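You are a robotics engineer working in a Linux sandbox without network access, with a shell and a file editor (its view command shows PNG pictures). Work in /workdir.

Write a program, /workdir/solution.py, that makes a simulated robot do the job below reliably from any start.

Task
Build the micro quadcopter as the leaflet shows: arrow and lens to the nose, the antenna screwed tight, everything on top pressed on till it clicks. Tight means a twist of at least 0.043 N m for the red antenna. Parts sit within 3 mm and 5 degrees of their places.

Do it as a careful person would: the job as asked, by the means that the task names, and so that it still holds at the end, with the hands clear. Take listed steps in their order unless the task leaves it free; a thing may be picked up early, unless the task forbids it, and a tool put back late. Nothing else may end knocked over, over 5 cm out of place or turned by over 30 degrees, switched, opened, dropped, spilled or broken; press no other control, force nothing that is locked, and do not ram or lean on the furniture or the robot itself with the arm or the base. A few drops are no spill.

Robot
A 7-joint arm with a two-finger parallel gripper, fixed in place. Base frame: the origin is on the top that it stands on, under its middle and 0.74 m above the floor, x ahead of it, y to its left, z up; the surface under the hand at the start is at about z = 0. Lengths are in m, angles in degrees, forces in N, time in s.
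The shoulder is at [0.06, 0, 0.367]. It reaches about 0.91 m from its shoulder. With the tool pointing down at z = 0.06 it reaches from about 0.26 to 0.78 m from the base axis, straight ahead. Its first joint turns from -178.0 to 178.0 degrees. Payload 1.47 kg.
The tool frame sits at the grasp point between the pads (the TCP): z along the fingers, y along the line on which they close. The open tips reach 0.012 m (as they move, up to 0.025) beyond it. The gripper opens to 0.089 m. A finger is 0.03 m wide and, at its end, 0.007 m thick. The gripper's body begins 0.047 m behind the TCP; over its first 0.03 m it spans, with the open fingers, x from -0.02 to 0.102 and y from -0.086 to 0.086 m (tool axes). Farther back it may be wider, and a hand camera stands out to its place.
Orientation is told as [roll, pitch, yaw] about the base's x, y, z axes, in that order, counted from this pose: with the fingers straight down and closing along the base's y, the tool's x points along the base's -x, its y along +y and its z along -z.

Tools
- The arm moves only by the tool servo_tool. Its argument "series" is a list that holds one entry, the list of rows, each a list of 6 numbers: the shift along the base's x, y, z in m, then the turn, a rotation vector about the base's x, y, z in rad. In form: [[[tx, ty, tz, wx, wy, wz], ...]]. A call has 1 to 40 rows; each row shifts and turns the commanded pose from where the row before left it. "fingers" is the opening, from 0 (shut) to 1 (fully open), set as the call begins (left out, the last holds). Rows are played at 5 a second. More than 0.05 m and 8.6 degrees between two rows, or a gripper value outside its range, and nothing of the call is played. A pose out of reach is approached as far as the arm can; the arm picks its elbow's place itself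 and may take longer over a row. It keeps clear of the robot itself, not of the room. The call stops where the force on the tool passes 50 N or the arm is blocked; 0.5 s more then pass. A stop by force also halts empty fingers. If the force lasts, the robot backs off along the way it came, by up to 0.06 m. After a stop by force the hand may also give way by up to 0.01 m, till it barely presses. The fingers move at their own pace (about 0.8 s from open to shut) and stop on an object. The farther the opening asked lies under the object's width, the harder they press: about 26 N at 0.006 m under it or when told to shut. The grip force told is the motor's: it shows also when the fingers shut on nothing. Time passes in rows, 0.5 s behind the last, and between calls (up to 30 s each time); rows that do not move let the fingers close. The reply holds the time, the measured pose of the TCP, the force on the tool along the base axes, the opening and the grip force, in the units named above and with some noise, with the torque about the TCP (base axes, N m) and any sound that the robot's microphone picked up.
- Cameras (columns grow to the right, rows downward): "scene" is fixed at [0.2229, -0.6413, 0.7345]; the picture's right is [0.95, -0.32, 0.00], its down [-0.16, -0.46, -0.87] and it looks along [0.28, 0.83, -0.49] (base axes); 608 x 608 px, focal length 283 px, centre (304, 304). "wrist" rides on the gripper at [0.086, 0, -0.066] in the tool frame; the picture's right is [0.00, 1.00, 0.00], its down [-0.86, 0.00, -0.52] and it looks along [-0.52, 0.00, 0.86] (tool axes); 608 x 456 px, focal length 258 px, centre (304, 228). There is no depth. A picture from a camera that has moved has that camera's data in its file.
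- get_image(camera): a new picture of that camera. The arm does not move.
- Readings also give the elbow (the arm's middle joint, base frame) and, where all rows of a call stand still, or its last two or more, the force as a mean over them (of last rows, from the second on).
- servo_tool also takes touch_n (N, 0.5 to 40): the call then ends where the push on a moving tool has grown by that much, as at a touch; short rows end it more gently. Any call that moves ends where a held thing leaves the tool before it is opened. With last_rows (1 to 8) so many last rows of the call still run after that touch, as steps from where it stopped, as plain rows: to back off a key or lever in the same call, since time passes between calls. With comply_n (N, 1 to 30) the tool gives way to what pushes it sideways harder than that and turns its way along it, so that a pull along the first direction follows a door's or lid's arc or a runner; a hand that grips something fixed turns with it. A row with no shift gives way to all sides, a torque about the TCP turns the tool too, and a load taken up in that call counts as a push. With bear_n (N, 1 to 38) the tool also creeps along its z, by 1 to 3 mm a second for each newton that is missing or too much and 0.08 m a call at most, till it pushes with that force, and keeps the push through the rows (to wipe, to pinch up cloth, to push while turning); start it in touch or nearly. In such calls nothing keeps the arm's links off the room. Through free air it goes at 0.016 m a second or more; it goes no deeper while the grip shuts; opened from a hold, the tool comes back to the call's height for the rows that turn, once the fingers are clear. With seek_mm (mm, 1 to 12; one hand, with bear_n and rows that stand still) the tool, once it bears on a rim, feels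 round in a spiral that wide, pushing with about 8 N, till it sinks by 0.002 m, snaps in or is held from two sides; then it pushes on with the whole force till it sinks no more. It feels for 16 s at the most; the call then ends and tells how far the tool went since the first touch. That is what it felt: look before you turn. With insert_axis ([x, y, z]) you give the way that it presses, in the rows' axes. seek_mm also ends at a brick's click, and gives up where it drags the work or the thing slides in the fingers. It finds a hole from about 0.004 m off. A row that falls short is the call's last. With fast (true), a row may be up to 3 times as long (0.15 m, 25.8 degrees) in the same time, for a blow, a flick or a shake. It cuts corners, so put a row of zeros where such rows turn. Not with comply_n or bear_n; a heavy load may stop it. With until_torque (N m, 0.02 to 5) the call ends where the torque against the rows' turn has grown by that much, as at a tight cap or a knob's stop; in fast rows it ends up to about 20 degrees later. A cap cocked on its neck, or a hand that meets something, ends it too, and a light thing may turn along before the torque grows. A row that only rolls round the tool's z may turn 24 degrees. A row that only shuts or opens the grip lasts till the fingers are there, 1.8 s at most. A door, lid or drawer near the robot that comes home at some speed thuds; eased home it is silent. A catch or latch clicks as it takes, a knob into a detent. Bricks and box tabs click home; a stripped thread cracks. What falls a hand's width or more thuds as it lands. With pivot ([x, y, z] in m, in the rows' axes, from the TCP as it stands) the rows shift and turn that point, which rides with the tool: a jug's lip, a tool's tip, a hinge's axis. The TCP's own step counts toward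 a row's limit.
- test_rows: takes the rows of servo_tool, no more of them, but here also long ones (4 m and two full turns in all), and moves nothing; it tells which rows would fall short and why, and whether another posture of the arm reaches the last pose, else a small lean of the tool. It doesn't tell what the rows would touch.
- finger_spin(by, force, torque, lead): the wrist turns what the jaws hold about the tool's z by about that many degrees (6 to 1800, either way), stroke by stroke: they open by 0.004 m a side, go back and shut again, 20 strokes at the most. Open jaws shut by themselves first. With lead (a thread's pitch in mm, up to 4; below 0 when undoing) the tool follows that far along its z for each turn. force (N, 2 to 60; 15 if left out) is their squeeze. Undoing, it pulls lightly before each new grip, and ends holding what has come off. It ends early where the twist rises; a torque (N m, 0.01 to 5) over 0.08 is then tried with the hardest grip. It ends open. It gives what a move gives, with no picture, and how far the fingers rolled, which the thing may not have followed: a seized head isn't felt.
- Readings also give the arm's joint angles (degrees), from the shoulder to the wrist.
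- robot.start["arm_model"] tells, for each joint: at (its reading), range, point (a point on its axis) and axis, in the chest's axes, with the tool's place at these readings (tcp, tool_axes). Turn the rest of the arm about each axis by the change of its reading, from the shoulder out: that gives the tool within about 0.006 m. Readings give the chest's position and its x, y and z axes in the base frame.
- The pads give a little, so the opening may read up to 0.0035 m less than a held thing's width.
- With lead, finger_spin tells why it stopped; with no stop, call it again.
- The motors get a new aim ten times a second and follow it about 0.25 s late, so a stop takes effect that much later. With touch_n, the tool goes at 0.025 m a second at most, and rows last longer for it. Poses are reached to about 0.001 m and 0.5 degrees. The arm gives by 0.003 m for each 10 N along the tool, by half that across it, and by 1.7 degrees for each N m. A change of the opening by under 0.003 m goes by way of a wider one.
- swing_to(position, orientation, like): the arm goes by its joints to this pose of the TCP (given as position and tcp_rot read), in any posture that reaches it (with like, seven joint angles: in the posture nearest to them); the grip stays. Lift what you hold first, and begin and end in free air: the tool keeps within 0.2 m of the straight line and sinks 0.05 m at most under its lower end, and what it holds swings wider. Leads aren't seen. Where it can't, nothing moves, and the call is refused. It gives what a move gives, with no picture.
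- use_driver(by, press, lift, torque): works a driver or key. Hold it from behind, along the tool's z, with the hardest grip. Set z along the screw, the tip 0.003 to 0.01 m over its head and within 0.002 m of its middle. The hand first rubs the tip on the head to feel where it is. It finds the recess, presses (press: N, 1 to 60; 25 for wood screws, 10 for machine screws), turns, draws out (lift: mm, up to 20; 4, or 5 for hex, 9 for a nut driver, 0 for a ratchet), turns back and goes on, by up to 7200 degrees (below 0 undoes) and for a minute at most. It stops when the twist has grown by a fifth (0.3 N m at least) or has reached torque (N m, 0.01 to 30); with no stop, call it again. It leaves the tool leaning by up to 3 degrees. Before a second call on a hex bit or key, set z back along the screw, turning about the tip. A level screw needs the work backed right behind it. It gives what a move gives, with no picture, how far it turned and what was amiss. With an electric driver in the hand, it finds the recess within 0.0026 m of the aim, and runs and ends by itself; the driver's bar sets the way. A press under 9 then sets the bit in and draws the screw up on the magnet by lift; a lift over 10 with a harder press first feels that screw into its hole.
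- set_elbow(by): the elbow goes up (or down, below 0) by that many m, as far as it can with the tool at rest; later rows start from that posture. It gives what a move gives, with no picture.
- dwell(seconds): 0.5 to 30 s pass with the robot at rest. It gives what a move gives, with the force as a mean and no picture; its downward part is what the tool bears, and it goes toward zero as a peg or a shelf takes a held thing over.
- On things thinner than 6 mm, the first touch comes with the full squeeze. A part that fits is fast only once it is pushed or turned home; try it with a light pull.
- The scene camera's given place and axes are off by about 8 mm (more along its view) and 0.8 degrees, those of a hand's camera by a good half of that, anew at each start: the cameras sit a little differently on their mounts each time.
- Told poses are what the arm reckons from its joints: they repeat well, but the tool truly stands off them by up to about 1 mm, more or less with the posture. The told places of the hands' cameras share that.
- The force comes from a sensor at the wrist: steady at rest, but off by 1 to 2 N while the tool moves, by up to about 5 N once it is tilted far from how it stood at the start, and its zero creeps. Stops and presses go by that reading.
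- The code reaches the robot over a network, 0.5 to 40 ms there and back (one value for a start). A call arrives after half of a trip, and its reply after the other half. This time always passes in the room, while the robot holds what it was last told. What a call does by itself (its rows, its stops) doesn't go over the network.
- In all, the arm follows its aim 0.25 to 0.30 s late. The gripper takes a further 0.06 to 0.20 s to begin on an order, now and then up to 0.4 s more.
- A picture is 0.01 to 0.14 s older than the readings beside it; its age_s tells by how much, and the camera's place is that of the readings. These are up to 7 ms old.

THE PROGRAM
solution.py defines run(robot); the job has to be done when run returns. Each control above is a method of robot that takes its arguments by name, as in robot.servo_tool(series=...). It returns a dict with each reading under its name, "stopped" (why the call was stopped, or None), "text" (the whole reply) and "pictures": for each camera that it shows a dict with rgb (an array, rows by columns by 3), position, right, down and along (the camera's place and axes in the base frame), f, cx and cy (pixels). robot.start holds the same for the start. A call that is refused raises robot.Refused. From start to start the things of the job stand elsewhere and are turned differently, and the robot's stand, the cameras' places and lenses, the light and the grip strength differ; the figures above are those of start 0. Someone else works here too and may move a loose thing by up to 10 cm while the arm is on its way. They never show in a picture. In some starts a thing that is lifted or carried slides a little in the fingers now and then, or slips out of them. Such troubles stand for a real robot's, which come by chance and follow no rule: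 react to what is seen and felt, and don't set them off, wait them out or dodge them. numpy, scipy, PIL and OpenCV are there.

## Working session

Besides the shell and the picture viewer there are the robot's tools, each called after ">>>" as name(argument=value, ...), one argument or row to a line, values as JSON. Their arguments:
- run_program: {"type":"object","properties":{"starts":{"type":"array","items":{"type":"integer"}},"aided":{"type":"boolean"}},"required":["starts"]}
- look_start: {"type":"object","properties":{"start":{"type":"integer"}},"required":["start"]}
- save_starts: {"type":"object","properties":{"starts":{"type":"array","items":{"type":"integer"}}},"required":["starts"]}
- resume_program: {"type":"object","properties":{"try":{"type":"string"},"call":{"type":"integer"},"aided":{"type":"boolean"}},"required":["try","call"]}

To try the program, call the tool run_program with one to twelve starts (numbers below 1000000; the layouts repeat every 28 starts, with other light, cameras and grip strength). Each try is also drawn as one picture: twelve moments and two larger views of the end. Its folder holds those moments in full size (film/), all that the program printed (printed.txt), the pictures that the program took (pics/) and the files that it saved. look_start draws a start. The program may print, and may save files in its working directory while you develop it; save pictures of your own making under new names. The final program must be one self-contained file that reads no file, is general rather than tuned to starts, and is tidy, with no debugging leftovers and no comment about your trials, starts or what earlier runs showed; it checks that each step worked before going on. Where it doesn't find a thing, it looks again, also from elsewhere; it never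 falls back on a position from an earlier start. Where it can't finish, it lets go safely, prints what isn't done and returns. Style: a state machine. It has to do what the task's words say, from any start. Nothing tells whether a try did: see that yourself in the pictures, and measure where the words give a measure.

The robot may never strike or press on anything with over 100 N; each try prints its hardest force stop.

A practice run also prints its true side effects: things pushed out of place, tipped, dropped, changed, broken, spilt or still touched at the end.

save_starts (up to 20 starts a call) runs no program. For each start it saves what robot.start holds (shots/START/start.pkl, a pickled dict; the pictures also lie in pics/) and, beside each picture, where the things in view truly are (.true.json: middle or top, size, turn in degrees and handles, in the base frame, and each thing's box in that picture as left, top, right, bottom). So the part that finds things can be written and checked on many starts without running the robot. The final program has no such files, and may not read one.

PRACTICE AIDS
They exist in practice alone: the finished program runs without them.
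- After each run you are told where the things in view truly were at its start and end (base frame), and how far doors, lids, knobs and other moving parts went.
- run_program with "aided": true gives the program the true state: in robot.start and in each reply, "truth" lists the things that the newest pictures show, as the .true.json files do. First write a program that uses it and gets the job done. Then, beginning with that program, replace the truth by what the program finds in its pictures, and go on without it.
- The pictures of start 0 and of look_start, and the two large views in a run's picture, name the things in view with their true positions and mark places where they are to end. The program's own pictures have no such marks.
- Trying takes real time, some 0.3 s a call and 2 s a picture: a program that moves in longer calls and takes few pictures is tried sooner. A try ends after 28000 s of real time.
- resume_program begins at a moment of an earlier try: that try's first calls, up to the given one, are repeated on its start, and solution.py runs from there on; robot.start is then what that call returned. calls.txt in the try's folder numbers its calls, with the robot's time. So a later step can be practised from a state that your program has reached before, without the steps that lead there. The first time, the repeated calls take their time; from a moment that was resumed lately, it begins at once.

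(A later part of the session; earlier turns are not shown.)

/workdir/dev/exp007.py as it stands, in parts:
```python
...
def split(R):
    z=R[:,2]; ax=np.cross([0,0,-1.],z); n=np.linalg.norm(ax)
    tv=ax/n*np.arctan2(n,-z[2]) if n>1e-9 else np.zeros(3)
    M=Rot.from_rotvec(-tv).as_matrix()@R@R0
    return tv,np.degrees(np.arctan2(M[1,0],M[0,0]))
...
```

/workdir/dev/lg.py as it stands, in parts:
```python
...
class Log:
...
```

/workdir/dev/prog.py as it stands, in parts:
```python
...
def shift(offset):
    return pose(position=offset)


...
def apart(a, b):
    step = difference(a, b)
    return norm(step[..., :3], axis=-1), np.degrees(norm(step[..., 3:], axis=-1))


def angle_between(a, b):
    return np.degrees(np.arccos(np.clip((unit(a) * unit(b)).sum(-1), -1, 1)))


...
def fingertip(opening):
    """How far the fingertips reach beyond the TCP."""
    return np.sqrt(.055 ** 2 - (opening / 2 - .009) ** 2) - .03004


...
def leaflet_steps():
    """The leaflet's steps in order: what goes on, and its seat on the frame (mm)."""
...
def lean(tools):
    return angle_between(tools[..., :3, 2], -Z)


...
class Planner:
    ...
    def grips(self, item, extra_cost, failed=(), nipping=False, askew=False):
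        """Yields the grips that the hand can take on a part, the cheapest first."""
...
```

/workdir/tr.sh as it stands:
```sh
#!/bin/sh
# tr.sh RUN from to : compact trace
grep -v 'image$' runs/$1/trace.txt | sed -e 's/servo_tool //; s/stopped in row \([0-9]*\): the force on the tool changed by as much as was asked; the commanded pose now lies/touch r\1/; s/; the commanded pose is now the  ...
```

```bash
cd /workdir && ./tr.sh 042_start105 418 610 190 | grep -v "^  #.*test_rows" | grep -v "frame (" | cut -c1-190 | awk '!/^  #/ || /touch_n|fingers: 0.0|STOP|HEARD/'
```

```text
  #418 t=657.1 1 p=[0.5272,0.3213,0.0666] rot=[0.0,-9.4,-165.3] F=[0.3,0.6,-0.1] w=0.0568 g=27.6 j=[36,46,-4,93,7,50,14] HEARD snap
  pressed clicked=True height 0.8
== check #420 t=659.4 tries=0 built=8 duct (525.1,320.6,37.8) tilt 0.3 yaw 0.1 score 0.69
  on_seat True clicked=True score 0.81 off (0.1,-0.2,0.8) tilt 0.2 yaw -0.9
== choose #421 t=659.4 tries=0 built=9 
== inspect #421 t=659.4 tries=0 built=9 orange propeller (785.0,349.1,0.1) tilt 0.0 yaw -76.3 score 0.86
== grip #427 t=666.5 tries=0 built=9 orange propeller (785.3,348.5,0.1) tilt 0.0 yaw -76.3 score 0.76
  grip_for 0.2s direct=True w=11.4 open=27.4 lean=30 slant=30 heading=-12 at=[ 0.  -0.6 36.4]
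  confirm True (785.4,348.5,0.1) tilt 0.0 yaw -76.2
  #433 t=675.8 9 {touch_n: 4} p=[0.7855,0.3473,0.0361] rot=[0.1,30.0,-166.5] F=[-0.2,0.5,-0.3] w=0.0275 g=0.1 j=[32,82,-11,45,4,24,16]
  #434 t=676.6 1 {touch_n: 4} p=[0.7854,0.3474,0.0362] rot=[0.0,29.9,-166.5] F=[-0.5,0.5,-0.3] w=0.0275 g=0.0 j=[32,82,-11,45,4,24,16]
  #435 t=678.1 1 {fingers: 0.0} p=[0.7855,0.3474,0.0364] rot=[0.1,30.0,-166.0] F=[0.0,0.4,0.1] w=0.0115 g=28.2 j=[32,82,-11,46,4,24,16]
  #436 t=679.2 5 p=[0.7852,0.3461,0.0441] rot=[0.0,30.1,-166.0] F=[0.9,0.1,2.0] w=0.0 g=22.3 j=[32,80,-11,48,4,23,15] STOP stopped in row 3: the held thing left the tool
  !! grip: the orange propeller slipped out of the fingers
== find_fallen #436 t=679.2 tries=1 built=9 orange propeller (785.4,346.2,7.8) tilt 0.1 yaw -76.1 score 0.76
  #437 t=680.9 4 {touch_n: 5} p=[0.7839,0.3459,0.0721] rot=[0.1,29.8,-166.0] F=[-0.5,0.3,-0.6] w=0.0 g=22.6 j=[32,75,-11,53,4,24,15]
     orange propeller (791.9,350.5,0.1) tilt 0.0 yaw -76.4 0.85
== choose #443 t=688.5 tries=1 built=9 
== inspect #443 t=688.5 tries=1 built=9 orange propeller (791.9,350.5,0.1) tilt 0.0 yaw -76.4 score 0.85
== grip #449 t=698.2 tries=1 built=9 orange propeller (792.1,350.3,0.1) tilt 0.0 yaw 103.5 score 0.77
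  grip_for 0.3s direct=True w=11.4 open=27.4 lean=30 slant=30 heading=-12 at=[ 0.   0.6 36.4]
  confirm True (792.1,350.2,0.1) tilt 0.0 yaw 103.6
  #455 t=707.1 9 {touch_n: 4} p=[0.7921,0.3503,0.0371] rot=[0.0,30.0,-166.6] F=[-0.1,0.4,-0.2] w=0.0275 g=0.1 j=[30,86,-10,38,1,28,18]
  #456 t=708.3 1 {fingers: 0.0} p=[0.792,0.3502,0.037] rot=[0.0,30.0,-166.6] F=[-0.8,0.4,-0.9] w=0.0 g=22.9 j=[30,86,-10,38,1,28,18]
  !! grip: the fingers missed the orange propeller
== choose #458 t=710.8 tries=2 built=9 orange propeller (792.1,350.2,0.1) tilt 0.0 yaw 103.6 score 0.77
== inspect #458 t=710.8 tries=2 built=9 orange propeller (738.6,413.6,18.1) tilt 0.0 yaw 75.5 score 0.82
== grip #464 t=718.1 tries=2 built=9 orange propeller (738.6,413.6,18.1) tilt 0.0 yaw 75.4 score 0.82
  grip_for 0.2s direct=True w=11.4 open=27.4 lean=40 slant=40 heading=44 at=[-5.7  0.  29.9]
  confirm True (738.6,413.6,18.1) tilt 0.0 yaw 75.4
  #470 t=726.2 9 {touch_n: 4} p=[0.7369,0.4076,0.0475] rot=[0.0,39.9,-104.8] F=[-0.5,0.5,-0.4] w=0.0272 g=0.1 j=[11,84,33,48,5,31,-70]
  #471 t=727.4 1 {fingers: 0.0} p=[0.7368,0.4074,0.0469] rot=[0.0,39.9,-104.8] F=[-0.3,0.3,-0.5] w=0.012 g=28.2 j=[11,84,33,48,5,31,-70]
  hold moved 0.21 turned 0.3 score 0.56 part (738.4,414.0,58.3) tilt 0.3 yaw 75.3
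== seat #473 t=728.9 tries=2 built=9 orange propeller (738.6,413.6,18.1) tilt 0.0 yaw 75.4 score 0.82
  #474 t=731.9 3 {touch_n: 5} p=[0.7373,0.4073,0.1161] rot=[0.0,39.9,-104.8] F=[-0.6,0.1,-0.5] w=0.012 g=27.7 j=[9,74,33,56,5,32,-66]
  !! seat: no clear way
== set_down #474 t=731.9 tries=3 built=9 orange propeller (738.6,413.6,18.1) tilt 0.0 yaw 75.4 score 0.82
  hold moved 0.37 turned 1.2 score 0.68 part (273.6,340.5,43.7) tilt 3.6 yaw -0.7
  #478 t=743.6 6 {touch_n: 3} p=[0.2695,0.3394,0.0513] rot=[-0.3,35.2,179.0] F=[-0.3,0.3,-0.1] w=0.012 g=27.9 j=[80,27,-12,140,-88,28,156]
  #479 t=745.2 5 {touch_n: 2} p=[0.2692,0.3391,0.0482] rot=[-0.4,34.4,178.9] F=[-0.2,0.2,-0.1] w=0.012 g=28.3 j=[80,27,-12,140,-89,27,156] STOP touch r5 on the rows line,as far along as the 
== choose #481 t=748.1 tries=4 built=9 orange propeller (272.8,339.1,19.4) tilt 4.4 yaw -0.7 score 0.82
== refind_frame #481 t=748.1 tries=4 built=9 orange propeller (272.8,339.1,19.4) tilt 4.4 yaw -0.7 score 0.82
  follow_frame 0.9s (474.9,278.7,26.0) tilt 0.0 yaw 0.1
== choose #487 t=755.8 tries=4 built=9 
== inspect #487 t=755.8 tries=4 built=9 orange propeller (798.8,367.0,0.1) tilt 0.0 yaw -74.0 score 0.88
== grip #493 t=765.6 tries=4 built=9 orange propeller (798.8,367.0,0.1) tilt 0.0 yaw -73.6 score 0.77
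  grip_for 0.2s direct=True w=11.4 open=27.4 lean=40 slant=40 heading=-10 at=[ 0.  -5.1 35.9]
  confirm True (798.8,366.9,0.1) tilt 0.0 yaw -73.6
  #499 t=774.8 8 {touch_n: 4} p=[0.7925,0.366,0.036] rot=[0.2,40.1,-163.4] F=[-1.1,0.2,-0.6] w=0.0275 g=0.1 j=[29,83,-6,48,-16,10,30]
  #500 t=775.5 1 {touch_n: 4} p=[0.7924,0.366,0.0359] rot=[0.1,40.1,-163.4] F=[-0.6,0.4,-0.6] w=0.0275 g=0.0 j=[29,83,-6,48,-16,10,30]
  #501 t=776.9 1 {fingers: 0.0} p=[0.7929,0.3653,0.0358] rot=[0.1,40.1,-163.4] F=[-0.7,0.4,-0.3] w=0.0 g=22.8 j=[29,84,-6,48,-16,10,29]
  !! grip: the fingers missed the orange propeller
== choose #503 t=779.7 tries=5 built=9 orange propeller (798.8,366.9,0.1) tilt 0.0 yaw -73.6 score 0.77
== inspect #503 t=779.7 tries=5 built=9 orange propeller (272.8,339.1,19.4) tilt 4.4 yaw -0.7 score 0.82
== grip #509 t=788.5 tries=5 built=9 orange propeller (272.6,339.2,18.1) tilt 0.0 yaw -0.7 score 0.87
  grip_for 0.2s direct=True w=11.4 open=27.4 lean=0 slant=0 heading=-59 at=[ 0.   0.  28.4]
  confirm True (272.5,339.1,18.1) tilt 0.0 yaw -0.7
  #516 t=798.9 9 {touch_n: 4} p=[0.2716,0.3389,0.0459] rot=[-0.1,-0.2,179.5] F=[-0.3,-0.4,0.3] w=0.0275 g=0.1 j=[50,25,6,142,-10,13,66]
  #517 t=800.0 1 {fingers: 0.0} p=[0.2724,0.3395,0.046] rot=[0.0,-0.2,179.5] F=[-0.5,-0.3,0.2] w=0.012 g=28.0 j=[50,26,6,142,-10,13,66]
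  hold moved 0.46 turned 0.3 score 0.57 part (271.9,338.7,58.7) tilt 0.1 yaw -0.9
== seat #519 t=801.6 tries=5 built=9 orange propeller (272.5,339.1,18.1) tilt 0.0 yaw -0.7 score 0.87
  hold moved 0.14 turned 0.2 score 0.56 part (425.5,236.4,70.3) tilt 0.5 yaw -0.0
  #523 t=805.5 3 {touch_n: 3} p=[0.4254,0.2369,0.0871] rot=[-0.2,-0.4,-179.5] F=[-0.5,-0.5,-0.2] w=0.012 g=27.9 j=[28,22,5,136,-4,23,35]
  #524 t=807.2 6 {touch_n: 3} p=[0.4252,0.2368,0.0816] rot=[-0.1,-0.4,-179.6] F=[-0.5,-0.1,0.0] w=0.012 g=27.6 j=[28,23,5,136,-4,22,35]
  #528 t=810.2 1 p=[0.425,0.2368,0.0786] rot=[-0.1,-0.4,-179.5] F=[-1.3,-0.4,0.6] w=0.012 g=28.3 j=[28,23,4,136,-4,22,35] HEARD snap
  pressed clicked=True height -0.1
== check #530 t=813.1 tries=5 built=9 orange propeller (424.7,236.7,51.2) tilt 0.2 yaw 0.1 score 0.87
  on_seat True clicked=True score 0.75 off (0.1,0.0,0.5) tilt 0.4 yaw 0.2
== choose #531 t=813.1 tries=0 built=10 
== inspect #531 t=813.1 tries=0 built=10 green propeller (705.5,224.6,18.1) tilt 0.0 yaw -122.6 score 0.80
== grip #537 t=820.4 tries=0 built=10 green propeller (705.3,225.0,18.1) tilt 0.0 yaw -122.4 score 0.86
  grip_for 0.1s direct=True w=11.4 open=27.4 lean=0 slant=0 heading=38 at=[-0.   0.  28.4]
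  confirm True (705.5,224.9,18.1) tilt 0.0 yaw -122.5
  #543 t=827.5 9 {touch_n: 4} p=[0.7051,0.225,0.0465] rot=[-0.1,0.0,-122.7] F=[-0.4,-0.3,0.2] w=0.0272 g=0.4 j=[12,66,12,62,-14,53,-32]
  #544 t=828.6 1 {fingers: 0.0} p=[0.7056,0.225,0.0468] rot=[-0.1,0.0,-122.7] F=[-0.2,-0.2,0.1] w=0.012 g=28.0 j=[12,66,12,61,-14,54,-32]
  hold moved 1.08 turned 0.2 score 0.66 part (705.1,223.7,58.9) tilt 0.1 yaw -122.5
== seat #546 t=830.0 tries=0 built=10 green propeller (705.5,224.9,18.1) tilt 0.0 yaw -122.5 score 0.86
  hold moved 0.15 turned 0.4 score 0.59 part (425.4,320.7,70.7) tilt 0.5 yaw -179.9
  #550 t=835.8 3 {touch_n: 3} p=[0.4257,0.3208,0.0885] rot=[-0.4,-0.3,179.8] F=[-0.2,-0.3,0.2] w=0.012 g=28.0 j=[33,28,8,125,-7,28,46]
  #551 t=837.7 7 {touch_n: 3} p=[0.4257,0.3206,0.0823] rot=[-0.4,-0.3,179.8] F=[-0.5,-0.4,0.1] w=0.012 g=28.4 j=[33,29,7,124,-7,27,46]
  #556 t=841.5 1 p=[0.4255,0.3206,0.0788] rot=[-0.2,-0.3,179.8] F=[-1.1,-0.3,0.7] w=0.012 g=27.9 j=[34,29,7,124,-7,27,46] HEARD snap
  pressed clicked=True height -0.3
== check #558 t=843.8 tries=0 built=10 green propeller (424.4,320.5,51.0) tilt 0.1 yaw -179.9 score 0.86
  on_seat True clicked=True score 0.79 off (-0.0,-0.3,-0.4) tilt 0.4 yaw -0.0
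== choose #559 t=843.8 tries=0 built=11 
== inspect #559 t=843.8 tries=0 built=11 green propeller (460.3,172.4,18.1) tilt 0.0 yaw 99.3 score 0.80
== grip #565 t=850.9 tries=0 built=11 green propeller (460.4,172.2,18.1) tilt 0.0 yaw -80.6 score 0.79
  grip_for 0.2s direct=True w=11.4 open=27.4 lean=0 slant=0 heading=76 at=[-0.   0.  28.4]
  confirm True (460.5,172.0,18.1) tilt 0.0 yaw -80.6
  #571 t=856.9 8 {touch_n: 4} p=[0.4604,0.1724,0.0469] rot=[-0.1,-0.1,-80.4] F=[0.0,-0.4,0.4] w=0.0275 g=0.1 j=[5,30,15,133,-24,19,-58]
  #572 t=858.1 1 {fingers: 0.0} p=[0.4604,0.1724,0.0469] rot=[-0.1,-0.1,-80.4] F=[-0.2,-0.3,0.2] w=0.012 g=28.2 j=[5,30,15,133,-24,19,-58]
  hold moved 0.18 turned 0.3 score 0.63 part (459.8,171.2,57.4) tilt 0.2 yaw -80.6
== seat #574 t=859.5 tries=0 built=11 green propeller (460.5,172.0,18.1) tilt 0.0 yaw -80.6 score 0.79
  hold moved 0.16 turned 0.3 score 0.65 part (524.9,235.7,70.3) tilt 0.4 yaw -180.0
  #578 t=864.8 3 {touch_n: 3} p=[0.5258,0.2363,0.0892] rot=[-0.2,-0.2,-179.8] F=[-0.4,-0.1,0.3] w=0.012 g=27.6 j=[25,32,2,116,-2,32,28]
  #579 t=866.5 6 {touch_n: 3} p=[0.5256,0.2366,0.0837] rot=[-0.2,-0.2,-179.8] F=[-0.5,-0.2,0.1] w=0.012 g=27.8 j=[25,33,2,116,-2,31,28]
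  #584 t=870.3 1 p=[0.5253,0.2368,0.0803] rot=[-0.2,-0.2,-179.8] F=[-0.9,0.0,1.6] w=0.012 g=27.5 j=[25,34,2,116,-2,31,28] HEARD snap
  pressed clicked=True height 0.1
== check #586 t=872.8 tries=0 built=11 green propeller (524.7,236.6,51.4) tilt 0.4 yaw -180.0 score 0.79
  on_seat True clicked=True score 0.72 off (-0.1,-0.1,-0.3) tilt 0.4 yaw 0.0
== choose #587 t=872.8 tries=0 built=12 
== inspect #587 t=872.8 tries=0 built=12 orange propeller (798.8,366.9,0.1) tilt 0.0 yaw -73.6 score 0.77
== grip #593 t=881.6 tries=0 built=12 orange propeller (809.3,370.7,0.1) tilt 0.0 yaw -73.7 score 0.79
  grip_for 0.2s direct=True w=11.4 open=27.4 lean=40 slant=40 heading=-10 at=[ 0.  -5.1 35.9]
  confirm True (809.2,370.6,0.1) tilt 0.0 yaw -73.6
  #599 t=891.4 8 {touch_n: 4} p=[0.8045,0.3685,0.0351] rot=[-0.2,40.0,-163.7] F=[-0.2,0.2,-0.8] w=0.0272 g=0.0 j=[28,90,-3,36,-17,16,27]
  #600 t=892.7 1 {fingers: 0.0} p=[0.8048,0.3686,0.0357] rot=[-0.2,40.0,-163.7] F=[-0.4,0.1,-0.4] w=0.0 g=20.9 j=[28,90,-3,36,-17,16,27]
  !! grip: the fingers missed the orange propeller
== choose #602 t=895.4 tries=1 built=12 orange propeller (809.2,370.6,0.1) tilt 0.0 yaw -73.6 score 0.79
== inspect #602 t=895.4 tries=1 built=12 orange propeller (809.2,370.6,0.1) tilt 0.0 yaw -73.6 score 0.79
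== grip #608 t=903.4 tries=1 built=12 orange propeller (824.4,375.4,0.1) tilt 0.0 yaw -8.3 score 0.86
  grip_for 1.7s None
  !! grip: there is no grip on the orange propeller
== choose #608 t=903.4 tries=2 built=12 
== inspect #608 t=903.4 tries=2 built=12 orange propeller (824.4,375.4,0.1) tilt 0.0 yaw -8.3 score 0.86
```

```bash
cd /workdir && export OMP_NUM_THREADS=1 OPENBLAS_NUM_THREADS=1 && cat > tmp/m5.py <<'E'
import sys,os; sys.path.insert(0,'/workdir/dev')
from lg import *
kinds={s.kind.name:s.kind for s in leaflet_steps()}
rows=[]
for d in sorted(sum([glob.glob(f'/workdir/runs/{p}_start*') for p in sys.argv[1:]],[])):
    name=os.path.basename(d); L=Log(name); tr=open(d+'/trace.txt').read().split('\n== ')
    blocks=[b for b in tr if b.split(' ')[0] in [s.name.lower() for s in State] or b.startswith('== ')]
    assert len(blocks)==len(L.states),(len(blocks),len(L.states))
    for k,(e,b) in enumerate(zip(L.states,blocks)):
        if e[1]!='grip' or 'grip_for' not in b or 'None' in b.split('grip_for')[1][:14] or 'been moved' in b or k+1>=len(L.states): continue
        s=L.states[k+1][3]; plan=s['plan']; nm,ps,*_=e[3]['room']['loose'][e[3]['item']]; kind=kinds[nm]
        found=None
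        for j,p in enumerate([*kind.pinches,*kind.nips]):
            dd=abs(p.tools-plan['held']).max((1,2))
            if dd.min()<1e-6: found=j,dd.argmin(),p; break
        if not found: continue
        j,i,p=found
        n=len(p.tools); per=len(np.unique(p.costs.round(6)))
        out='missed' if 'missed' in b else 'slip0' if 'slipped' in b else 'hold?' if 'as it should' in b else 'slip1' if 'slipped' in blocks[k+1] else 'ok'
        tips=plan['held']@shift(fingertip(plan['width'])*Z)
        rows.append((nm.split()[-1],j,round(float(p.costs[i]-p.costs.min()),2),round(float(angle_between(ps[:3,2],Z))),round(float(lean(plan['held']))),round(float(lean(ps@plan['tool']))),apart(plan['tool'],plan['held'])[1]>1,plan['direct'],out,name,e[2]))
pickle.dump(rows,open('tmp/grips.pkl','wb'))
from collections import Counter,defaultdict
G=defaultdict(Counter)
for r in rows: G[r[0],r[1]][r[8]]+=1
for k in sorted(G): print(k,dict(G[k]))
print('kind pinch extra tilt slant lean askew direct')
for r in sorted(rows):
    if r[0]=='propeller' and r[1]>1 or r[8] in('missed','slip0','hold?'): print(*r)
E
python tmp/m5.py 031 035 042
```

```text
('antenna', 0) {'ok': 43, 'slip0': 1}
('battery', 0) {'ok': 33, 'slip1': 2, 'slip0': 1, 'missed': 1}
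('battery', 1) {'ok': 10}
('camera', 0) {'ok': 42, 'slip1': 2}
('camera', 1) {'ok': 1}
('controller', 0) {'ok': 32, 'slip1': 1}
('controller', 1) {'ok': 1}
('controller', 2) {'ok': 1}
('controller', 3) {'ok': 2, 'slip1': 1}
('controller', 4) {'ok': 7}
('cover', 0) {'ok': 36}
('cover', 1) {'ok': 6, 'missed': 1}
('cover', 3) {'ok': 1}
('duct', 0) {'ok': 146, 'slip1': 5, 'missed': 1}
('propeller', 0) {'ok': 126, 'missed': 5, 'slip1': 3}
('propeller', 2) {'ok': 13, 'missed': 4, 'slip1': 1}
('propeller', 3) {'ok': 4}
('propeller', 4) {'ok': 1}
('propeller', 5) {'ok': 9, 'slip0': 1, 'missed': 3}
kind pinch extra tilt slant lean askew direct
antenna 0 0.0 0 0 0 False True slip0 035_start85 152
battery 0 0.0 0 0 0 False True missed 035_start91 206
battery 0 0.0 0 0 0 False True slip0 031_start84 198
cover 1 0.96 30 50 28 True False missed 042_start116 121
duct 0 0.0 0 10 10 False True missed 035_start86 280
propeller 0 0.0 0 0 0 False True missed 031_start76 481
propeller 0 0.0 0 10 10 False True missed 042_start116 513
propeller 0 0.0 0 10 10 False True missed 042_start116 541
propeller 0 0.2 0 10 10 False True missed 031_start88 445
propeller 0 0.2 0 10 10 False True missed 042_start116 527
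propeller 2 0.0 0 0 0 False True missed 031_start83 393
propeller 2 0.0 0 0 0 False True missed 031_start83 467
propeller 2 0.0 0 0 0 False True missed 042_start116 555
propeller 2 0.0 0 0 0 False True ok 031_start83 481
propeller 2 0.0 0 0 0 False True ok 031_start88 469
propeller 2 0.0 0 10 10 False True ok 035_start90 368
propeller 2 0.2 0 20 20 False True ok 035_start95 311
propeller 2 0.2 0 20 20 False True ok 035_start95 342
propeller 2 0.2 0 40 40 False True ok 035_start86 402
propeller 2 0.56 0 10 10 False True missed 035_start85 395
propeller 2 0.56 0 10 10 False True ok 031_start88 552
propeller 2 0.56 0 10 10 False True ok 031_start94 372
propeller 2 0.56 0 10 10 False True slip1 031_start83 407
propeller 2 0.56 0 20 20 False True ok 031_start76 392
propeller 2 0.56 0 20 20 False True ok 042_start104 382
propeller 2 0.56 0 40 40 False True ok 035_start91 410
propeller 2 0.56 0 40 40 False True ok 035_start99 362
propeller 2 0.87 0 10 10 False True ok 035_start91 462
propeller 3 0.2 180 140 40 False False ok 042_start101 451
propeller 3 0.56 90 90 0 False False ok 042_start101 473
propeller 3 0.76 90 90 0 False False ok 031_start83 546
propeller 3 0.96 0 0 0 False False ok 042_start102 34
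propeller 4 0.1 91 90 4 False False ok 031_start83 524
propeller 5 0.0 0 20 20 False True ok 035_start91 487
propeller 5 0.56 0 10 10 False True ok 035_start89 396
propeller 5 0.87 0 30 30 False True missed 042_start105 449
propeller 5 0.87 0 30 30 False True ok 031_start77 388
propeller 5 0.87 0 30 30 False True slip0 042_start105 427
propeller 5 0.87 0 40 40 False True missed 042_start105 493
propeller 5 0.87 0 40 40 False True missed 042_start105 593
propeller 5 0.87 0 40 40 False True ok 035_start90 422
propeller 5 0.87 89 90 5 False False ok 042_start104 409
propeller 5 0.87 89 90 5 False False ok 042_start116 570
propeller 5 0.87 89 90 7 False False ok 031_start94 461
propeller 5 0.87 90 90 7 False False ok 035_start96 372
propeller 5 0.87 92 90 6 False False ok 031_start76 426
```

```bash
cd /workdir; wc -l src/*.py; cat src/f_parts.py
```

```text
   312 src/a_geometry.py
    74 src/b_models.py
   260 src/c_vision.py
   117 src/d_search.py
   156 src/e_arm.py
   158 src/f_parts.py
   344 src/g_room.py
   325 src/h_planner.py
   527 src/i_builder.py
  2273 total


# ------------------------------------------------------------------------------------------- parts

MATCH = .4


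class Pinch:
    """The ways to close the fingers along an axis on one point of a part (mm), the tips up to depth past it."""

    def __init__(self, axes, point, width, depth, cost=0.):
        self.width = width * MM
        side, sink = grid([0, -6, 6, -10, 10, -12.5, 12.5], np.unique([2, depth / 2 + 1, depth])).T
        pads = shift(np.c_[side * MM, 0 * side, sink * MM - fingertip(self.width)])
        aims = [shift(np.multiply(point, MM)) @ align(Y, axis) @ turn(Y, np.arange(0, 360, 10)) for axis in axes]
        self.tools = (np.concatenate(aims)[:, None] @ pads).reshape(-1, 4, 4)
        self.costs = np.resize(cost + .8 * (side / 12) ** 2 + .2 * (depth - sink), len(self.tools))


def level_axes(step):
    return turn(Z, np.arange(0, 360, step))[:, :3, 0]


class Joint(Enum):
    """How a part is held on the build."""
    PINS = auto()
    CATCH = auto()
    THREAD = auto()


@dataclass(eq=False)
class Kind:
    name: str
    shape: Shape
    colour: str       # the colour to look for
    pinches: list
    rests: list       # its own directions that may point up while it lies flat
    spins: range      # turns about its own z to try in a search
    symmetry: int     # how many turns about its own z leave it the same
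    lead: float       # how far above its seat it first meets the build
    balance: float    # the height of its centre of mass
    joint: Joint = Joint.CATCH
    push: float = 22  # the most that it is pushed with while held (N); with 0 it is let go, then pressed on
    rim: float = 0    # the radius of its rim, if it is a ring
    nips: tuple = ()  # pinches that are only good for drawing it out of a corner

    @property
    def alike(self):
        return turn(Z, np.arange(self.symmetry) * 360 / self.symmetry)

    def in_doubt(self, fits):
        """Whether the best of the fits is weak, or has a close rival in another attitude."""
        (best, top), rivals = fits[0], fits[1:]
        return top < MATCH + .1 or any(score > top - .06 and apart(best @ self.alike, rival)[1].min() > 25
                                       for rival, score in rivals)


def controller_kind():
    pinches = [Pinch(level_axes(90), (0, 0, 4), 32.6, 2.5),
               *[Pinch([X, -X], (0, y, 4), 32.6, 2.5, cost=1) for y in (-9, 9)],
               *[Pinch([Y, -Y], (x, 0, 4), 32.6, 2.5, cost=1) for x in (-9, 9)]]
    return Kind('flight controller', Shape(controller_shape()), 'circuit', pinches, rests=[Z, -Z],
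                spins=range(0, 90, 30), symmetry=1, lead=.0096, balance=.0062, joint=Joint.PINS, push=10)


def camera_kind():
    pinches = [Pinch([X, -X], (0, 0, 12), 18.6, 5),
               Pinch([Y, -Y], (0, -5, 12.3), 26.5, 5, cost=1),
               Pinch([Z, -Z], (0, 0, 9.6), 19.2, 5, cost=1)]
    return Kind('camera', Shape(camera_shape()), 'blue', pinches, rests=[Z, -Z, X, -X, -Y],
                spins=range(0, 90, 30), symmetry=1, lead=.005, balance=.0098)


def cover_kind():
    pinches = [Pinch([X, -X], (0, 0, 15), 38.4, 8),
               Pinch([Y, -Y], (0, 0, 20.5), 62.8, 6, cost=1),
               *[Pinch([X, -X], (0, y, 16), 38.4, 2, cost=1.5) for y in (-14, 14)]]
    return Kind('cover', Shape(cover_shape()), 'yellow', pinches, rests=[Z, -Z, X, -X],
                spins=range(0, 180, 30), symmetry=2, lead=.013, balance=.015)


def battery_kind():
    pinches = [Pinch([X, -X], (0, 0, 13), 16.6, 5),
               Pinch([Y, -Y], (0, 0, 11), 57.2, 5, cost=.7),
               Pinch([Z, -Z], (0, 0, 9.6), 19.2, 5, cost=1)]
    return Kind('battery', Shape(battery_shape()), 'purple', pinches, rests=[Z, -Z, X, -X],
                spins=range(0, 180, 30), symmetry=1, lead=.006, balance=.0096, push=0)


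def antenna_kind():
    return Kind('antenna', Shape(antenna_shape()), 'red', [Pinch(level_axes(15), (0, 0, 50), 17.4, 7)], rests=[Z],
                spins=range(1), symmetry=24, lead=.007, balance=.04, joint=Joint.THREAD)


def duct_kind():
    return Kind('duct', Shape(duct_shape()), 'shaded', [Pinch(level_axes(15), (0, 0, 16), 58, 8)], rests=[Z, -Z],
                spins=range(0, 120, 30), symmetry=3, lead=.021, balance=.0095, rim=.028)


def propeller_kind(colour, sense):
    pinches = [Pinch([Y, -Y], (0, 0, 7.5), 11.4, 4),
               Pinch([Y, -Y], (0, 0, 3.5), 11.4, 2, cost=1),
               Pinch(level_axes(60)[[1, 2, 4, 5]], (0, 0, 10.2), 11.4, 2, cost=2.5),
               Pinch([X, -X], (0, 0, 3.6), 49.2, 4, cost=3),
               Pinch([Z, -Z], (0, 0, 6.2), 12.5, 3, cost=3),
               Pinch(level_axes(30)[[0, 1, 5, 6, 7, 11]], (0, 0, 10.4), 11.4, 2, cost=5)]
    nips = []
    for along, across, through in np.swapaxes(turn(Z, [0, 180]) @ turn(X, sense * BLADE_PITCH), 1, 2)[:, :3, :3]:
        nips += [Pinch([through, -through], 18 * along + 3.6 * Z, 1, 6),
                 Pinch([across, -across], 19 * along + 3.6 * Z, 9.2, 5, cost=1),
                 Pinch([through, -through], 22 * along + 3.6 * Z, 1, 2, cost=2)]
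    return Kind(f'{colour} propeller', Shape(propeller_shape(colour, sense)), colour, pinches, rests=[Z, -Z, Y, -Y],
                spins=range(0, 180, 30), symmetry=2, lead=.007, balance=.0055, nips=tuple(nips))


@lru_cache
def leaflet_steps():
    """The leaflet's steps in order: what goes on, and its seat on the frame (mm)."""
    duct, orange, green = duct_kind(), propeller_kind('orange', 1), propeller_kind('green', -1)
    steps = [(controller_kind(), (0, 0, 11)),
             (camera_kind(), (0, -46.5, 11)),
             (cover_kind(), (0, 0, 11)),
             (battery_kind(), (0, 0, 30.5)),
             (antenna_kind(), (0, 47, 16)),
             *[(duct, (x, y, 11)) for x, y in MOTORS],
             *[(orange if x * y > 0 else green, (x, y, 25.3)) for x, y in MOTORS]]
    return [Step(kind, shift(np.multiply(seat, MM))) for kind, seat in steps]


@dataclass(eq=False)
class Step:
    kind: Kind
    seat: np.ndarray

    @property
    def seats(self):
        return self.seat @ self.kind.alike


@dataclass(eq=False)
class Item:
    """A part where it was last seen, with how well it matched and whether that was from near by."""
    kind: Kind
    pose: np.ndarray
    score: float = 1
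    near: bool = True
    trouble: float = 0

    @property
    def centre(self):
        return origin(self.pose @ shift(self.kind.shape.middle))

    @property
    def cloud(self):
        return transform(self.pose, self.kind.shape.cloud)

    def encircles(self, other):
        return not other.kind.rim and norm(other.centre - self.centre) < self.kind.rim
```

```bash
cd /workdir; cat src/h_planner.py
```

```text
# ----------------------------------------------------------------------------------------- planner

SHOULDER = np.array([.06, 0, .367])
MOST_LEAN, MOST_SLANT, STANDOFF, RELEASE = 67, 42, .04, .007
DETOURS = [(0, 0, 0), (.025, 0, 0), (.05, 0, 0), (.05, 0, .5), (.08, 0, 0), (.08, 0, .7), (.05, .4, 0), (.12, 0, 0),
           (.12, 0, 1), (.12, .5, 1), (.2, .5, 1), (.3, .8, 1)]
SKEWS = [turn(axis, degrees) for axis in (X, Z) for degrees in (20, -20)]


class Setback(Exception):
    """Something went wrong that a fresh try may put right."""


def azimuth(points):
    return np.degrees(np.arctan2(points[..., 1], points[..., 0] - SHOULDER[0]))


def lean(tools):
    return angle_between(tools[..., :3, 2], -Z)


def yaw(tools):
    twist = tools @ FINGERS_DOWN
    return np.degrees(np.arctan2(twist[..., 1, 0] - twist[..., 0, 1], twist[..., 0, 0] + twist[..., 1, 1]))


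def heading(tools):
    """How far the camera's side of the hand is turned from pointing away from the robot."""
    return (yaw(tools) - azimuth(origin(tools))) % 360 - 180


def strain(tools):
    return .6 * (lean(tools) / 40) ** 2 + .4 * (heading(tools) / 110) ** 2


def blend(a, b, shares, uprightness):
    """Attitudes between those of two tool poses, which never turn the wrist through its stop."""
    ends = np.array([a, b])
    yaws = heading(ends) + 180 + azimuth(origin(ends))
    leans = Rotation.from_matrix((ends @ FINGERS_DOWN @ turn(Z, -yaws))[:, :3, :3]).as_rotvec()
    weights = np.c_[1 - shares, shares]
    leaning = Rotation.from_rotvec((1 - uprightness[:, None]) * weights @ leans)
    return pose(leaning.as_matrix()) @ turn(Z, weights @ yaws) @ FINGERS_DOWN


def slant_cost(kind, grips, _width):
    """For each grip, the cost of holding the hand aslant while the part is upright."""
    slant = lean(grips)
    return np.where(slant < (1 if kind.joint is Joint.THREAD else MOST_SLANT), (slant / 30) ** 2, np.inf)


def ways_down(kind, grips, width, most_tilt=180):
    """For each grip, the best way to put the part down: its cost, the tool's direction that is then up, and
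    the part's direction that is up once it lies.

    Where the hand keeps a part from lying flat, it is let go on an edge from which it falls the right way.
    """
    corners, tips = kind.shape.corners[ConvexHull(kind.shape.corners).vertices], np.arange(0, 75, 5)
    costs, ups, rests = np.full(len(grips), np.inf), np.zeros((len(grips), 3)), np.zeros((len(grips), 3))
    for rest, sense in product([r for r in kind.rests if angle_between(r, Z) <= most_tilt], (1, -1)):
        flat = rest @ grips[:, :3, :3]
        k = np.nonzero(abs(flat[:, 1]) < .45)[0]
        up = flat[k] @ turn(Y, sense * tips)[:, :3, :3]
        own_up = np.einsum('nij,tnj->tni', grips[k, :3, :3], up)
        lowest = (own_up @ corners.T).min(-1)
        rising = np.diff(kind.balance * own_up[..., 2] - lowest, axis=0, append=-np.inf) > 0
        falls_right = np.logical_and.accumulate(rising) | (tips == 0)[:, None]
        room = (up @ hand(width)[0].corners.T).min(-1) + (own_up * origin(grips[k])).sum(-1) - lowest
        leaning = angle_between(-up, Z)
        cost = angle_between(rest, Z) / 12 + tips[:, None] / 20 + (leaning / 50) ** 2 + 4 * ramp(-room, -.001, .015)
        cost[~falls_right | (leaning > MOST_LEAN) | (room < (0 if kind.joint is Joint.THREAD else -.015))] = np.inf
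        best = cost.argmin(0), np.arange(len(k))
        better = cost[best] < costs[k]
        costs[k[better]], ups[k[better]], rests[k[better]] = cost[best][better], up[best][better], rest
    return costs, ups, rests


def moving_cost(kind, grips, width):
    """For each grip, the cost of putting the part down elsewhere, if need be just as it hangs."""
    return np.minimum(ways_down(kind, grips, width)[0], 20)


@dataclass
class Grip:
    tool: np.ndarray      # in the part's frame, as the fingers begin to close
    held: np.ndarray      # the same, if they turn the part square
    width: float
    opening: float
    way: np.ndarray       # from the grip to where the open hand waits
    lift: np.ndarray      # from the grip to where the part is free
    direct: bool = False  # whether the part can go to its seat in this grip

    @property
    def askew(self):
        return apart(self.tool, self.held)[1] > 1


class Planner:
    """Chooses poses and ways for the hand in the room as it is now, apart from the part being handled."""

    def __init__(self, arm, room, handled=None):
        self.arm, self.room, self.handled = arm, room, handled
        self.obstacles = room.obstacles(but=handled)
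        self.tree = KDTree(self.obstacles[:, :3])

    def reachable(self, tools, passing=False):
        """Whether the arm takes each pose with ease and with room for its wrist and forearm.

        In passing it may come nearer to its stops, and is left to keep clear of its own stand.
        """
        joints, easy = self.arm.kinematics.solve(tools, Kinematics.PASSING if passing else Kinematics.EASY)
        easy &= abs(joints[:, 6] + heading(tools)) < 150
        _, points, axes = self.arm.kinematics.forward(joints)
        elbow, wrist, flange = points[:, 3], points[:, 5], points[:, 6]
        balls = np.stack([wrist + .03 * axes[:, 5], wrist - .03 * axes[:, 5], flange, flange - .07 * axes[:, 6],
                          .75 * wrist + .25 * elbow, (wrist + elbow) / 2], 1)
        gaps = [self.room.ground(balls), (self.room.backdrop if passing else self.room.furniture)(balls),
                self.tree.query(balls, distance_upper_bound=.06)[0]]
        return easy & (np.min(gaps, (0, 2)) > .054)

    @staticmethod
    def misses(shape, at, obstacles, margin):
        local = transform(inverse(at), obstacles[:, :3])
        near = ((local > shape.corners.min(0) - .015) & (local < shape.corners.max(0) + .015)).all(1)
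        return not near.any() or (shape.distance(local[near]) - obstacles[near, 3]).min() > margin

    def clear(self, tool, opening, margin=0.):
        shape, points = hand(opening)
        return (self.room.clearance(transform(tool, points)).min() > margin + .7 * MM
                and self.misses(shape, tool, self.obstacles, margin))

    def snags(self, cloud, way):
        """Whether a part would catch on another one when drawn out this way."""
        eye, covered = cloud.mean(0) + unit(way), np.zeros(len(cloud), bool)
        for shape, at in self.room.bodies(but=self.handled):
            points = transform(inverse(at), [eye, *cloud])
            if norm(points - shape.middle, axis=1).min() < shape.radius + .02:
                covered |= shape.cast(points[0], points[1:] - points[0])[1] < .997
        return covered.mean() > .04

    def way_up(self, tool, width, part, way_in):
        """A short straight way by which the closed hand can draw a part out, or None."""
        for way in (way_in, STANDOFF * Z):
            if not self.snags(part.cloud, way) and all(self.clear(shift(s * way) @ tool, width) for s in (.2, .5, 1)):
                return way
        return None

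    def way_out(self, tool, opening, part, leaving=False):
        """A short straight way by which the open hand can come to a part or leave it, or None."""
        closing, cloud = tool[:3, 1], part.cloud
        gap = hand(opening)[0].distance(transform(inverse(tool), cloud)).min() - .3 * MM if leaving else MM
        up, own = unit(Z - closing[2] * closing), np.c_[cloud, np.full(len(cloud), min(gap, MM))]
        for way in STANDOFF * np.array([up, -tool[:3, 2], *turn(closing, [35, -35])[:, :3, :3] @ up]):
            poses = shift(np.outer([0, .2, .5, 1], way)) @ tool
            if (all(self.clear(p, opening) and self.misses(hand(opening)[0], p, own, 0) for p in poses)
                    and self.room.furniture(cloud + way).min() > 2 * MM):
                return way
        return None

    def seat_for(self, step, grip, width, margin=0.):
        """Of the seats that are alike, one that the hand can take the part to, and the way out; or None."""
        if lean(grip) > (4 if step.kind.joint is Joint.THREAD else MOST_SLANT + 5):
            return None
        seats = self.room.frame @ step.seats
        for seat in seats[np.argsort(strain(seats @ grip))[:3]]:
            tools = shift(np.outer([0, .008, .018, .03], Z)) @ seat @ grip
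            if all(self.clear(tool, width, margin) for tool in tools):
                way = self.way_out(shift(-margin * Z) @ tools[0], width + RELEASE, Item(step.kind, seat), margin < 0)
                if way is not None and self.reachable(tools[:1], passing=margin < 0)[0]:
                    return inverse(self.room.frame) @ seat, way
        return None

    def worked_out(self, item, grip, held, width):
        """The whole plan for a grip, or None. The fingers must meet no other part, even if they close too far."""
        tool, own = item.pose @ grip, transform(inverse(held), item.kind.shape.cloud)
        if not (self.clear(tool, width) and hand(width + 3 * MM)[0].distance(own).min() >= 0
                and all(self.misses(hand(share * width)[0], tool, self.obstacles, 0) for share in (.8, .6))):
            return None
        for gap in (.016, .011, .007) if np.allclose(grip, held) else (.026, .018, .011):
            opening = min(width + gap, FULL_OPENING)
            way = self.way_out(tool, opening, item)
            if way is not None and self.reachable(shift([way, 1.5 * way]) @ tool, passing=True).all():
                lift = way if item in self.room.built else self.way_up(tool, width, item, way)
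                return None if lift is None else Grip(grip, held, width, opening, way, lift)
        return None

    def grips(self, item, extra_cost, failed=(), nipping=False, askew=False):
        """Yields the grips that the hand can take on a part, the cheapest first."""
        options = []
        for pinch, skew in product(item.kind.nips if nipping else item.kind.pinches, SKEWS if askew else [pose()]):
            tips = shift(fingertip(pinch.width) * Z)
            grips = pinch.tools @ tips @ skew @ inverse(tips)
            tools = item.pose @ grips
            k = np.nonzero(lean(tools) < MOST_LEAN)[0]
            k = k[self.room.clearance(transform(tools[k], hand(pinch.width)[0].corners)).min(1) > .7 * MM]
            costs = pinch.costs[k] + strain(tools[k]) + extra_cost(item.kind, pinch.tools[k], pinch.width)
            for other in failed if len(k) else []:
                away, turned = apart(other, tools[k])
                costs += 1.5 * ramp(turned, 45, 5) * (away < .03)
            options += [(cost, grips[i], pinch.tools[i], pinch.width) for cost, i in zip(costs, k) if cost < np.inf]
        options.sort(key=lambda option: option[0])
        for first in range(0, len(options), 200):
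            batch = [option[1:] for option in options[first:first + 200]]
            reachable = self.reachable(item.pose @ np.array([grip for grip, *_ in batch]))
            yield from filter(None, (self.worked_out(item, *option) for option in compress(batch, reachable)))

    def righting_grips(self, item, failed=()):
        """Yields the grips in which a part can be put down upright, or at least nearer to that."""
        most_tilt = max(angle_between(item.pose[:3, 2], Z) - 45, 0)
        return self.grips(item, lambda *grips: ways_down(*grips, most_tilt)[0], failed)

    def grip_for(self, step, failed):
        """A grip that takes the handled part to the step's seat, else one to put it down better; or None."""
        item = self.handled
        for grip in islice(self.grips(item, slant_cost, failed), 150) if step else ():
            if self.seat_for(step, grip.tool, grip.width):
                return replace(grip, direct=True)
        moving = [self.grips(item, moving_cost, failed, nipping, askew) for askew, nipping in product((0, 1), (0, 1))]
        return next(chain(self.righting_grips(item, failed), *moving), None)

    def free_spots(self):
        """Open places on the board or in front of it, at an easy reach and off its edges, the best first."""
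        local = np.vstack([grid(np.arange(-.24, .25, .02), np.arange(-.1, .07, .02), [0]),
                           grid(np.arange(-.3, .31, .02), [-.185], [0])])
        local = local[abs(local[:, :2]).max(1) > .11]
        spots = transform(self.room.jig, local)
        spots[:, 2] = self.room.ground_height(spots)
        space = np.minimum(self.tree.query(spots)[0], self.room.furniture(spots + .07 * Z) - .03)
        reach = norm((spots - SHOULDER)[:, :2], axis=1)
        inset = (BOARD_HALF - abs(local[:, :2])).min(1)
        merit = np.minimum(space, .085) - .15 * np.maximum(abs(reach - .5) - .06, 0) + .02 * ramp(inset, .02, .08)
        order = np.argsort(-merit)
        return spots[order][space[order] > .04]

    def rests(self, grip, width):
        """Yields tool poses for putting the handled part down in the open, the way out, and how it then lies."""
        kind = self.handled.kind
        (cost,), (up,), (rest,) = ways_down(kind, grip[None], width)
        attitude = align(up, Z) if cost < np.inf else FINGERS_DOWN
        part = attitude @ inverse(grip)
        hands = np.vstack([hand(opening)[0].corners for opening in (width, width + 2 * RELEASE)])
        lowest = min(transform(part, kind.shape.corners)[:, 2].min(), transform(attitude, hands)[:, 2].min() - MM)
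        centred = shift([*-origin(part @ shift(kind.shape.middle))[:2], -lowest]) @ attitude
        lying = (align(part[:3, :3] @ rest, Z) if cost < np.inf else pose()) @ pose(part[:3, :3])
        lying = lying @ shift(-kind.shape.middle)
        lying = shift(-transform(lying, kind.shape.corners)[:, 2].min() * Z) @ lying
        for spot in self.free_spots()[:40]:
            places = shift(spot) @ turn(Z, np.arange(0, 360, 20))
            places = places[self.reachable(places @ centred)]
            for place in places[np.argsort(strain(places @ centred))]:
                tool = place @ centred
                way = self.way_out(tool, width + 2 * RELEASE, Item(kind, tool @ inverse(grip)), leaving=True)
                if way is not None:
                    yield tool, way, Item(kind, place @ lying)

    def rest_for(self, grip, width):
        """The tool's pose for putting the handled part down so that it can be righted, and the way out."""
        first = None
        for tool, way, lying in islice(self.rests(grip, width), 0, 120, 3):
            if lying.pose[2, 2] > .9 or len(list(islice(self.righting_grips(lying), 4))) == 4:
                return tool, way
            first = first or (tool, way)
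        if first is None:
            raise Setback(f'no room to put the {self.handled.kind.name} down')
        return first

    def viewpoints(self, target, distance, earlier):
        """Yields tool poses that put target in the middle of the picture, unlike the earlier views."""
        mount = self.arm.mount
        outward = np.cross(unit((target - SHOULDER) * (1, 1, 0)), Z)
        attitudes = turn(outward, [0, 20, 35, -20])[:, None] @ turn(Z, np.arange(0, 360, 15)) @ FINGERS_DOWN
        backs = shift(-origin(mount @ shift(np.outer([1, 1.35], distance * Z))))
        tools = (shift(target) @ attitudes.reshape(-1, 1, 4, 4) @ backs).reshape(-1, 4, 4)
        eyes = origin(tools @ mount)
        costs = strain(tools) + np.resize([0, 1], len(tools)) + 2 * ramp(angle_between(eyes - target, Z), 35, 60)
        costs += .002 * abs(heading(tools) - heading(self.arm.tool))
        unlike = [angle_between(eyes - target, origin(view.camera) - target) for view in earlier]
        costs += 2 * ramp(np.min(unlike, axis=0, initial=55), 55, 10)
        marks = target + .012 * directions(8) * (1, 1, .3)
        for shape, at in self.room.screens(target, but=self.handled) if self.handled else []:
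            costs += [3 * (shape.cast(eye, transform(inverse(at), marks) - eye)[1] < 1).mean()
                      for eye in transform(inverse(at), eyes)]
        order = np.argsort(costs)
        for k in order[self.reachable(tools[order])]:
            if self.room.in_sight(eyes[k], target) and self.clear(tools[k], FULL_OPENING, .008):
                yield tools[k]

    def detour(self, start, goal, lift, inward, righting):
        """Poses that lead up, across and down, with the gap to keep at each.

        The way rises by lift, bends toward the frame by the share inward, and rights the hand by that share.
        """
        low = max(start[2, 3], goal[2, 3])
        a, b, middle = (np.r_[origin(p)[:2], max(low, min(low + lift, .36))] for p in (start, goal, self.room.frame))
        a, b = (p + .06 * inward * unit(middle - p) for p in (a, b))
        via = (a + b) / 2 * (1 - inward) + middle * inward
        turning = abs(heading(goal) - heading(start)) + abs(azimuth(b) - azimuth(a)) + lean(goal) + lean(start)
        across = 2 + 2 * int(max((norm(via - a) + norm(b - via)) / .036, turning / 8))
        up, down = (2 + 2 * int(norm(q - origin(p)) / .03) for p, q in ((start, a), (goal, b)))
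        stages = np.cumsum([0, up, across // 2, across // 2, down])
        along = partial(np.interp, np.arange(stages[-1] + 1), stages)
        points = np.transpose([along(axis) for axis in zip(origin(start), a, via, b, origin(goal))])
        poses = shift(points) @ blend(start, goal, along([0, 0, .5, 1, 1]), righting * along([0, 1, 1, 1, 0]))
        return poses, np.where(along([0, 1, 1, 1, 0]) < 1, -MM, .005)

    def route(self, goal, opening, hold=None):
        """A low way from the tool to goal that clears everything, also with a part held at hold; or None."""
        start = self.arm.tool
        for detour in DETOURS:
            poses, gaps = (column[1:] for column in self.detour(start, goal, *detour))
            if all(self.clear(p, opening, gap) and self.clears_part(p, hold, gap) for p, gap in zip(poses, gaps)):
                way = poses[1::2]
                if (self.reachable(way[1:], passing=True).all()
                        and not self.arm.objection(way[::-(len(way) // 30 + 1)][::-1])):
                    return list(way)
        return None

    def clears_part(self, tool, hold, margin):
        if hold is None:
            return True
        shape, at = self.handled.kind.shape, tool @ hold
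        return (self.room.clearance(transform(at, shape.corners)).min() > margin
                and self.misses(shape, at, self.obstacles, margin))
```

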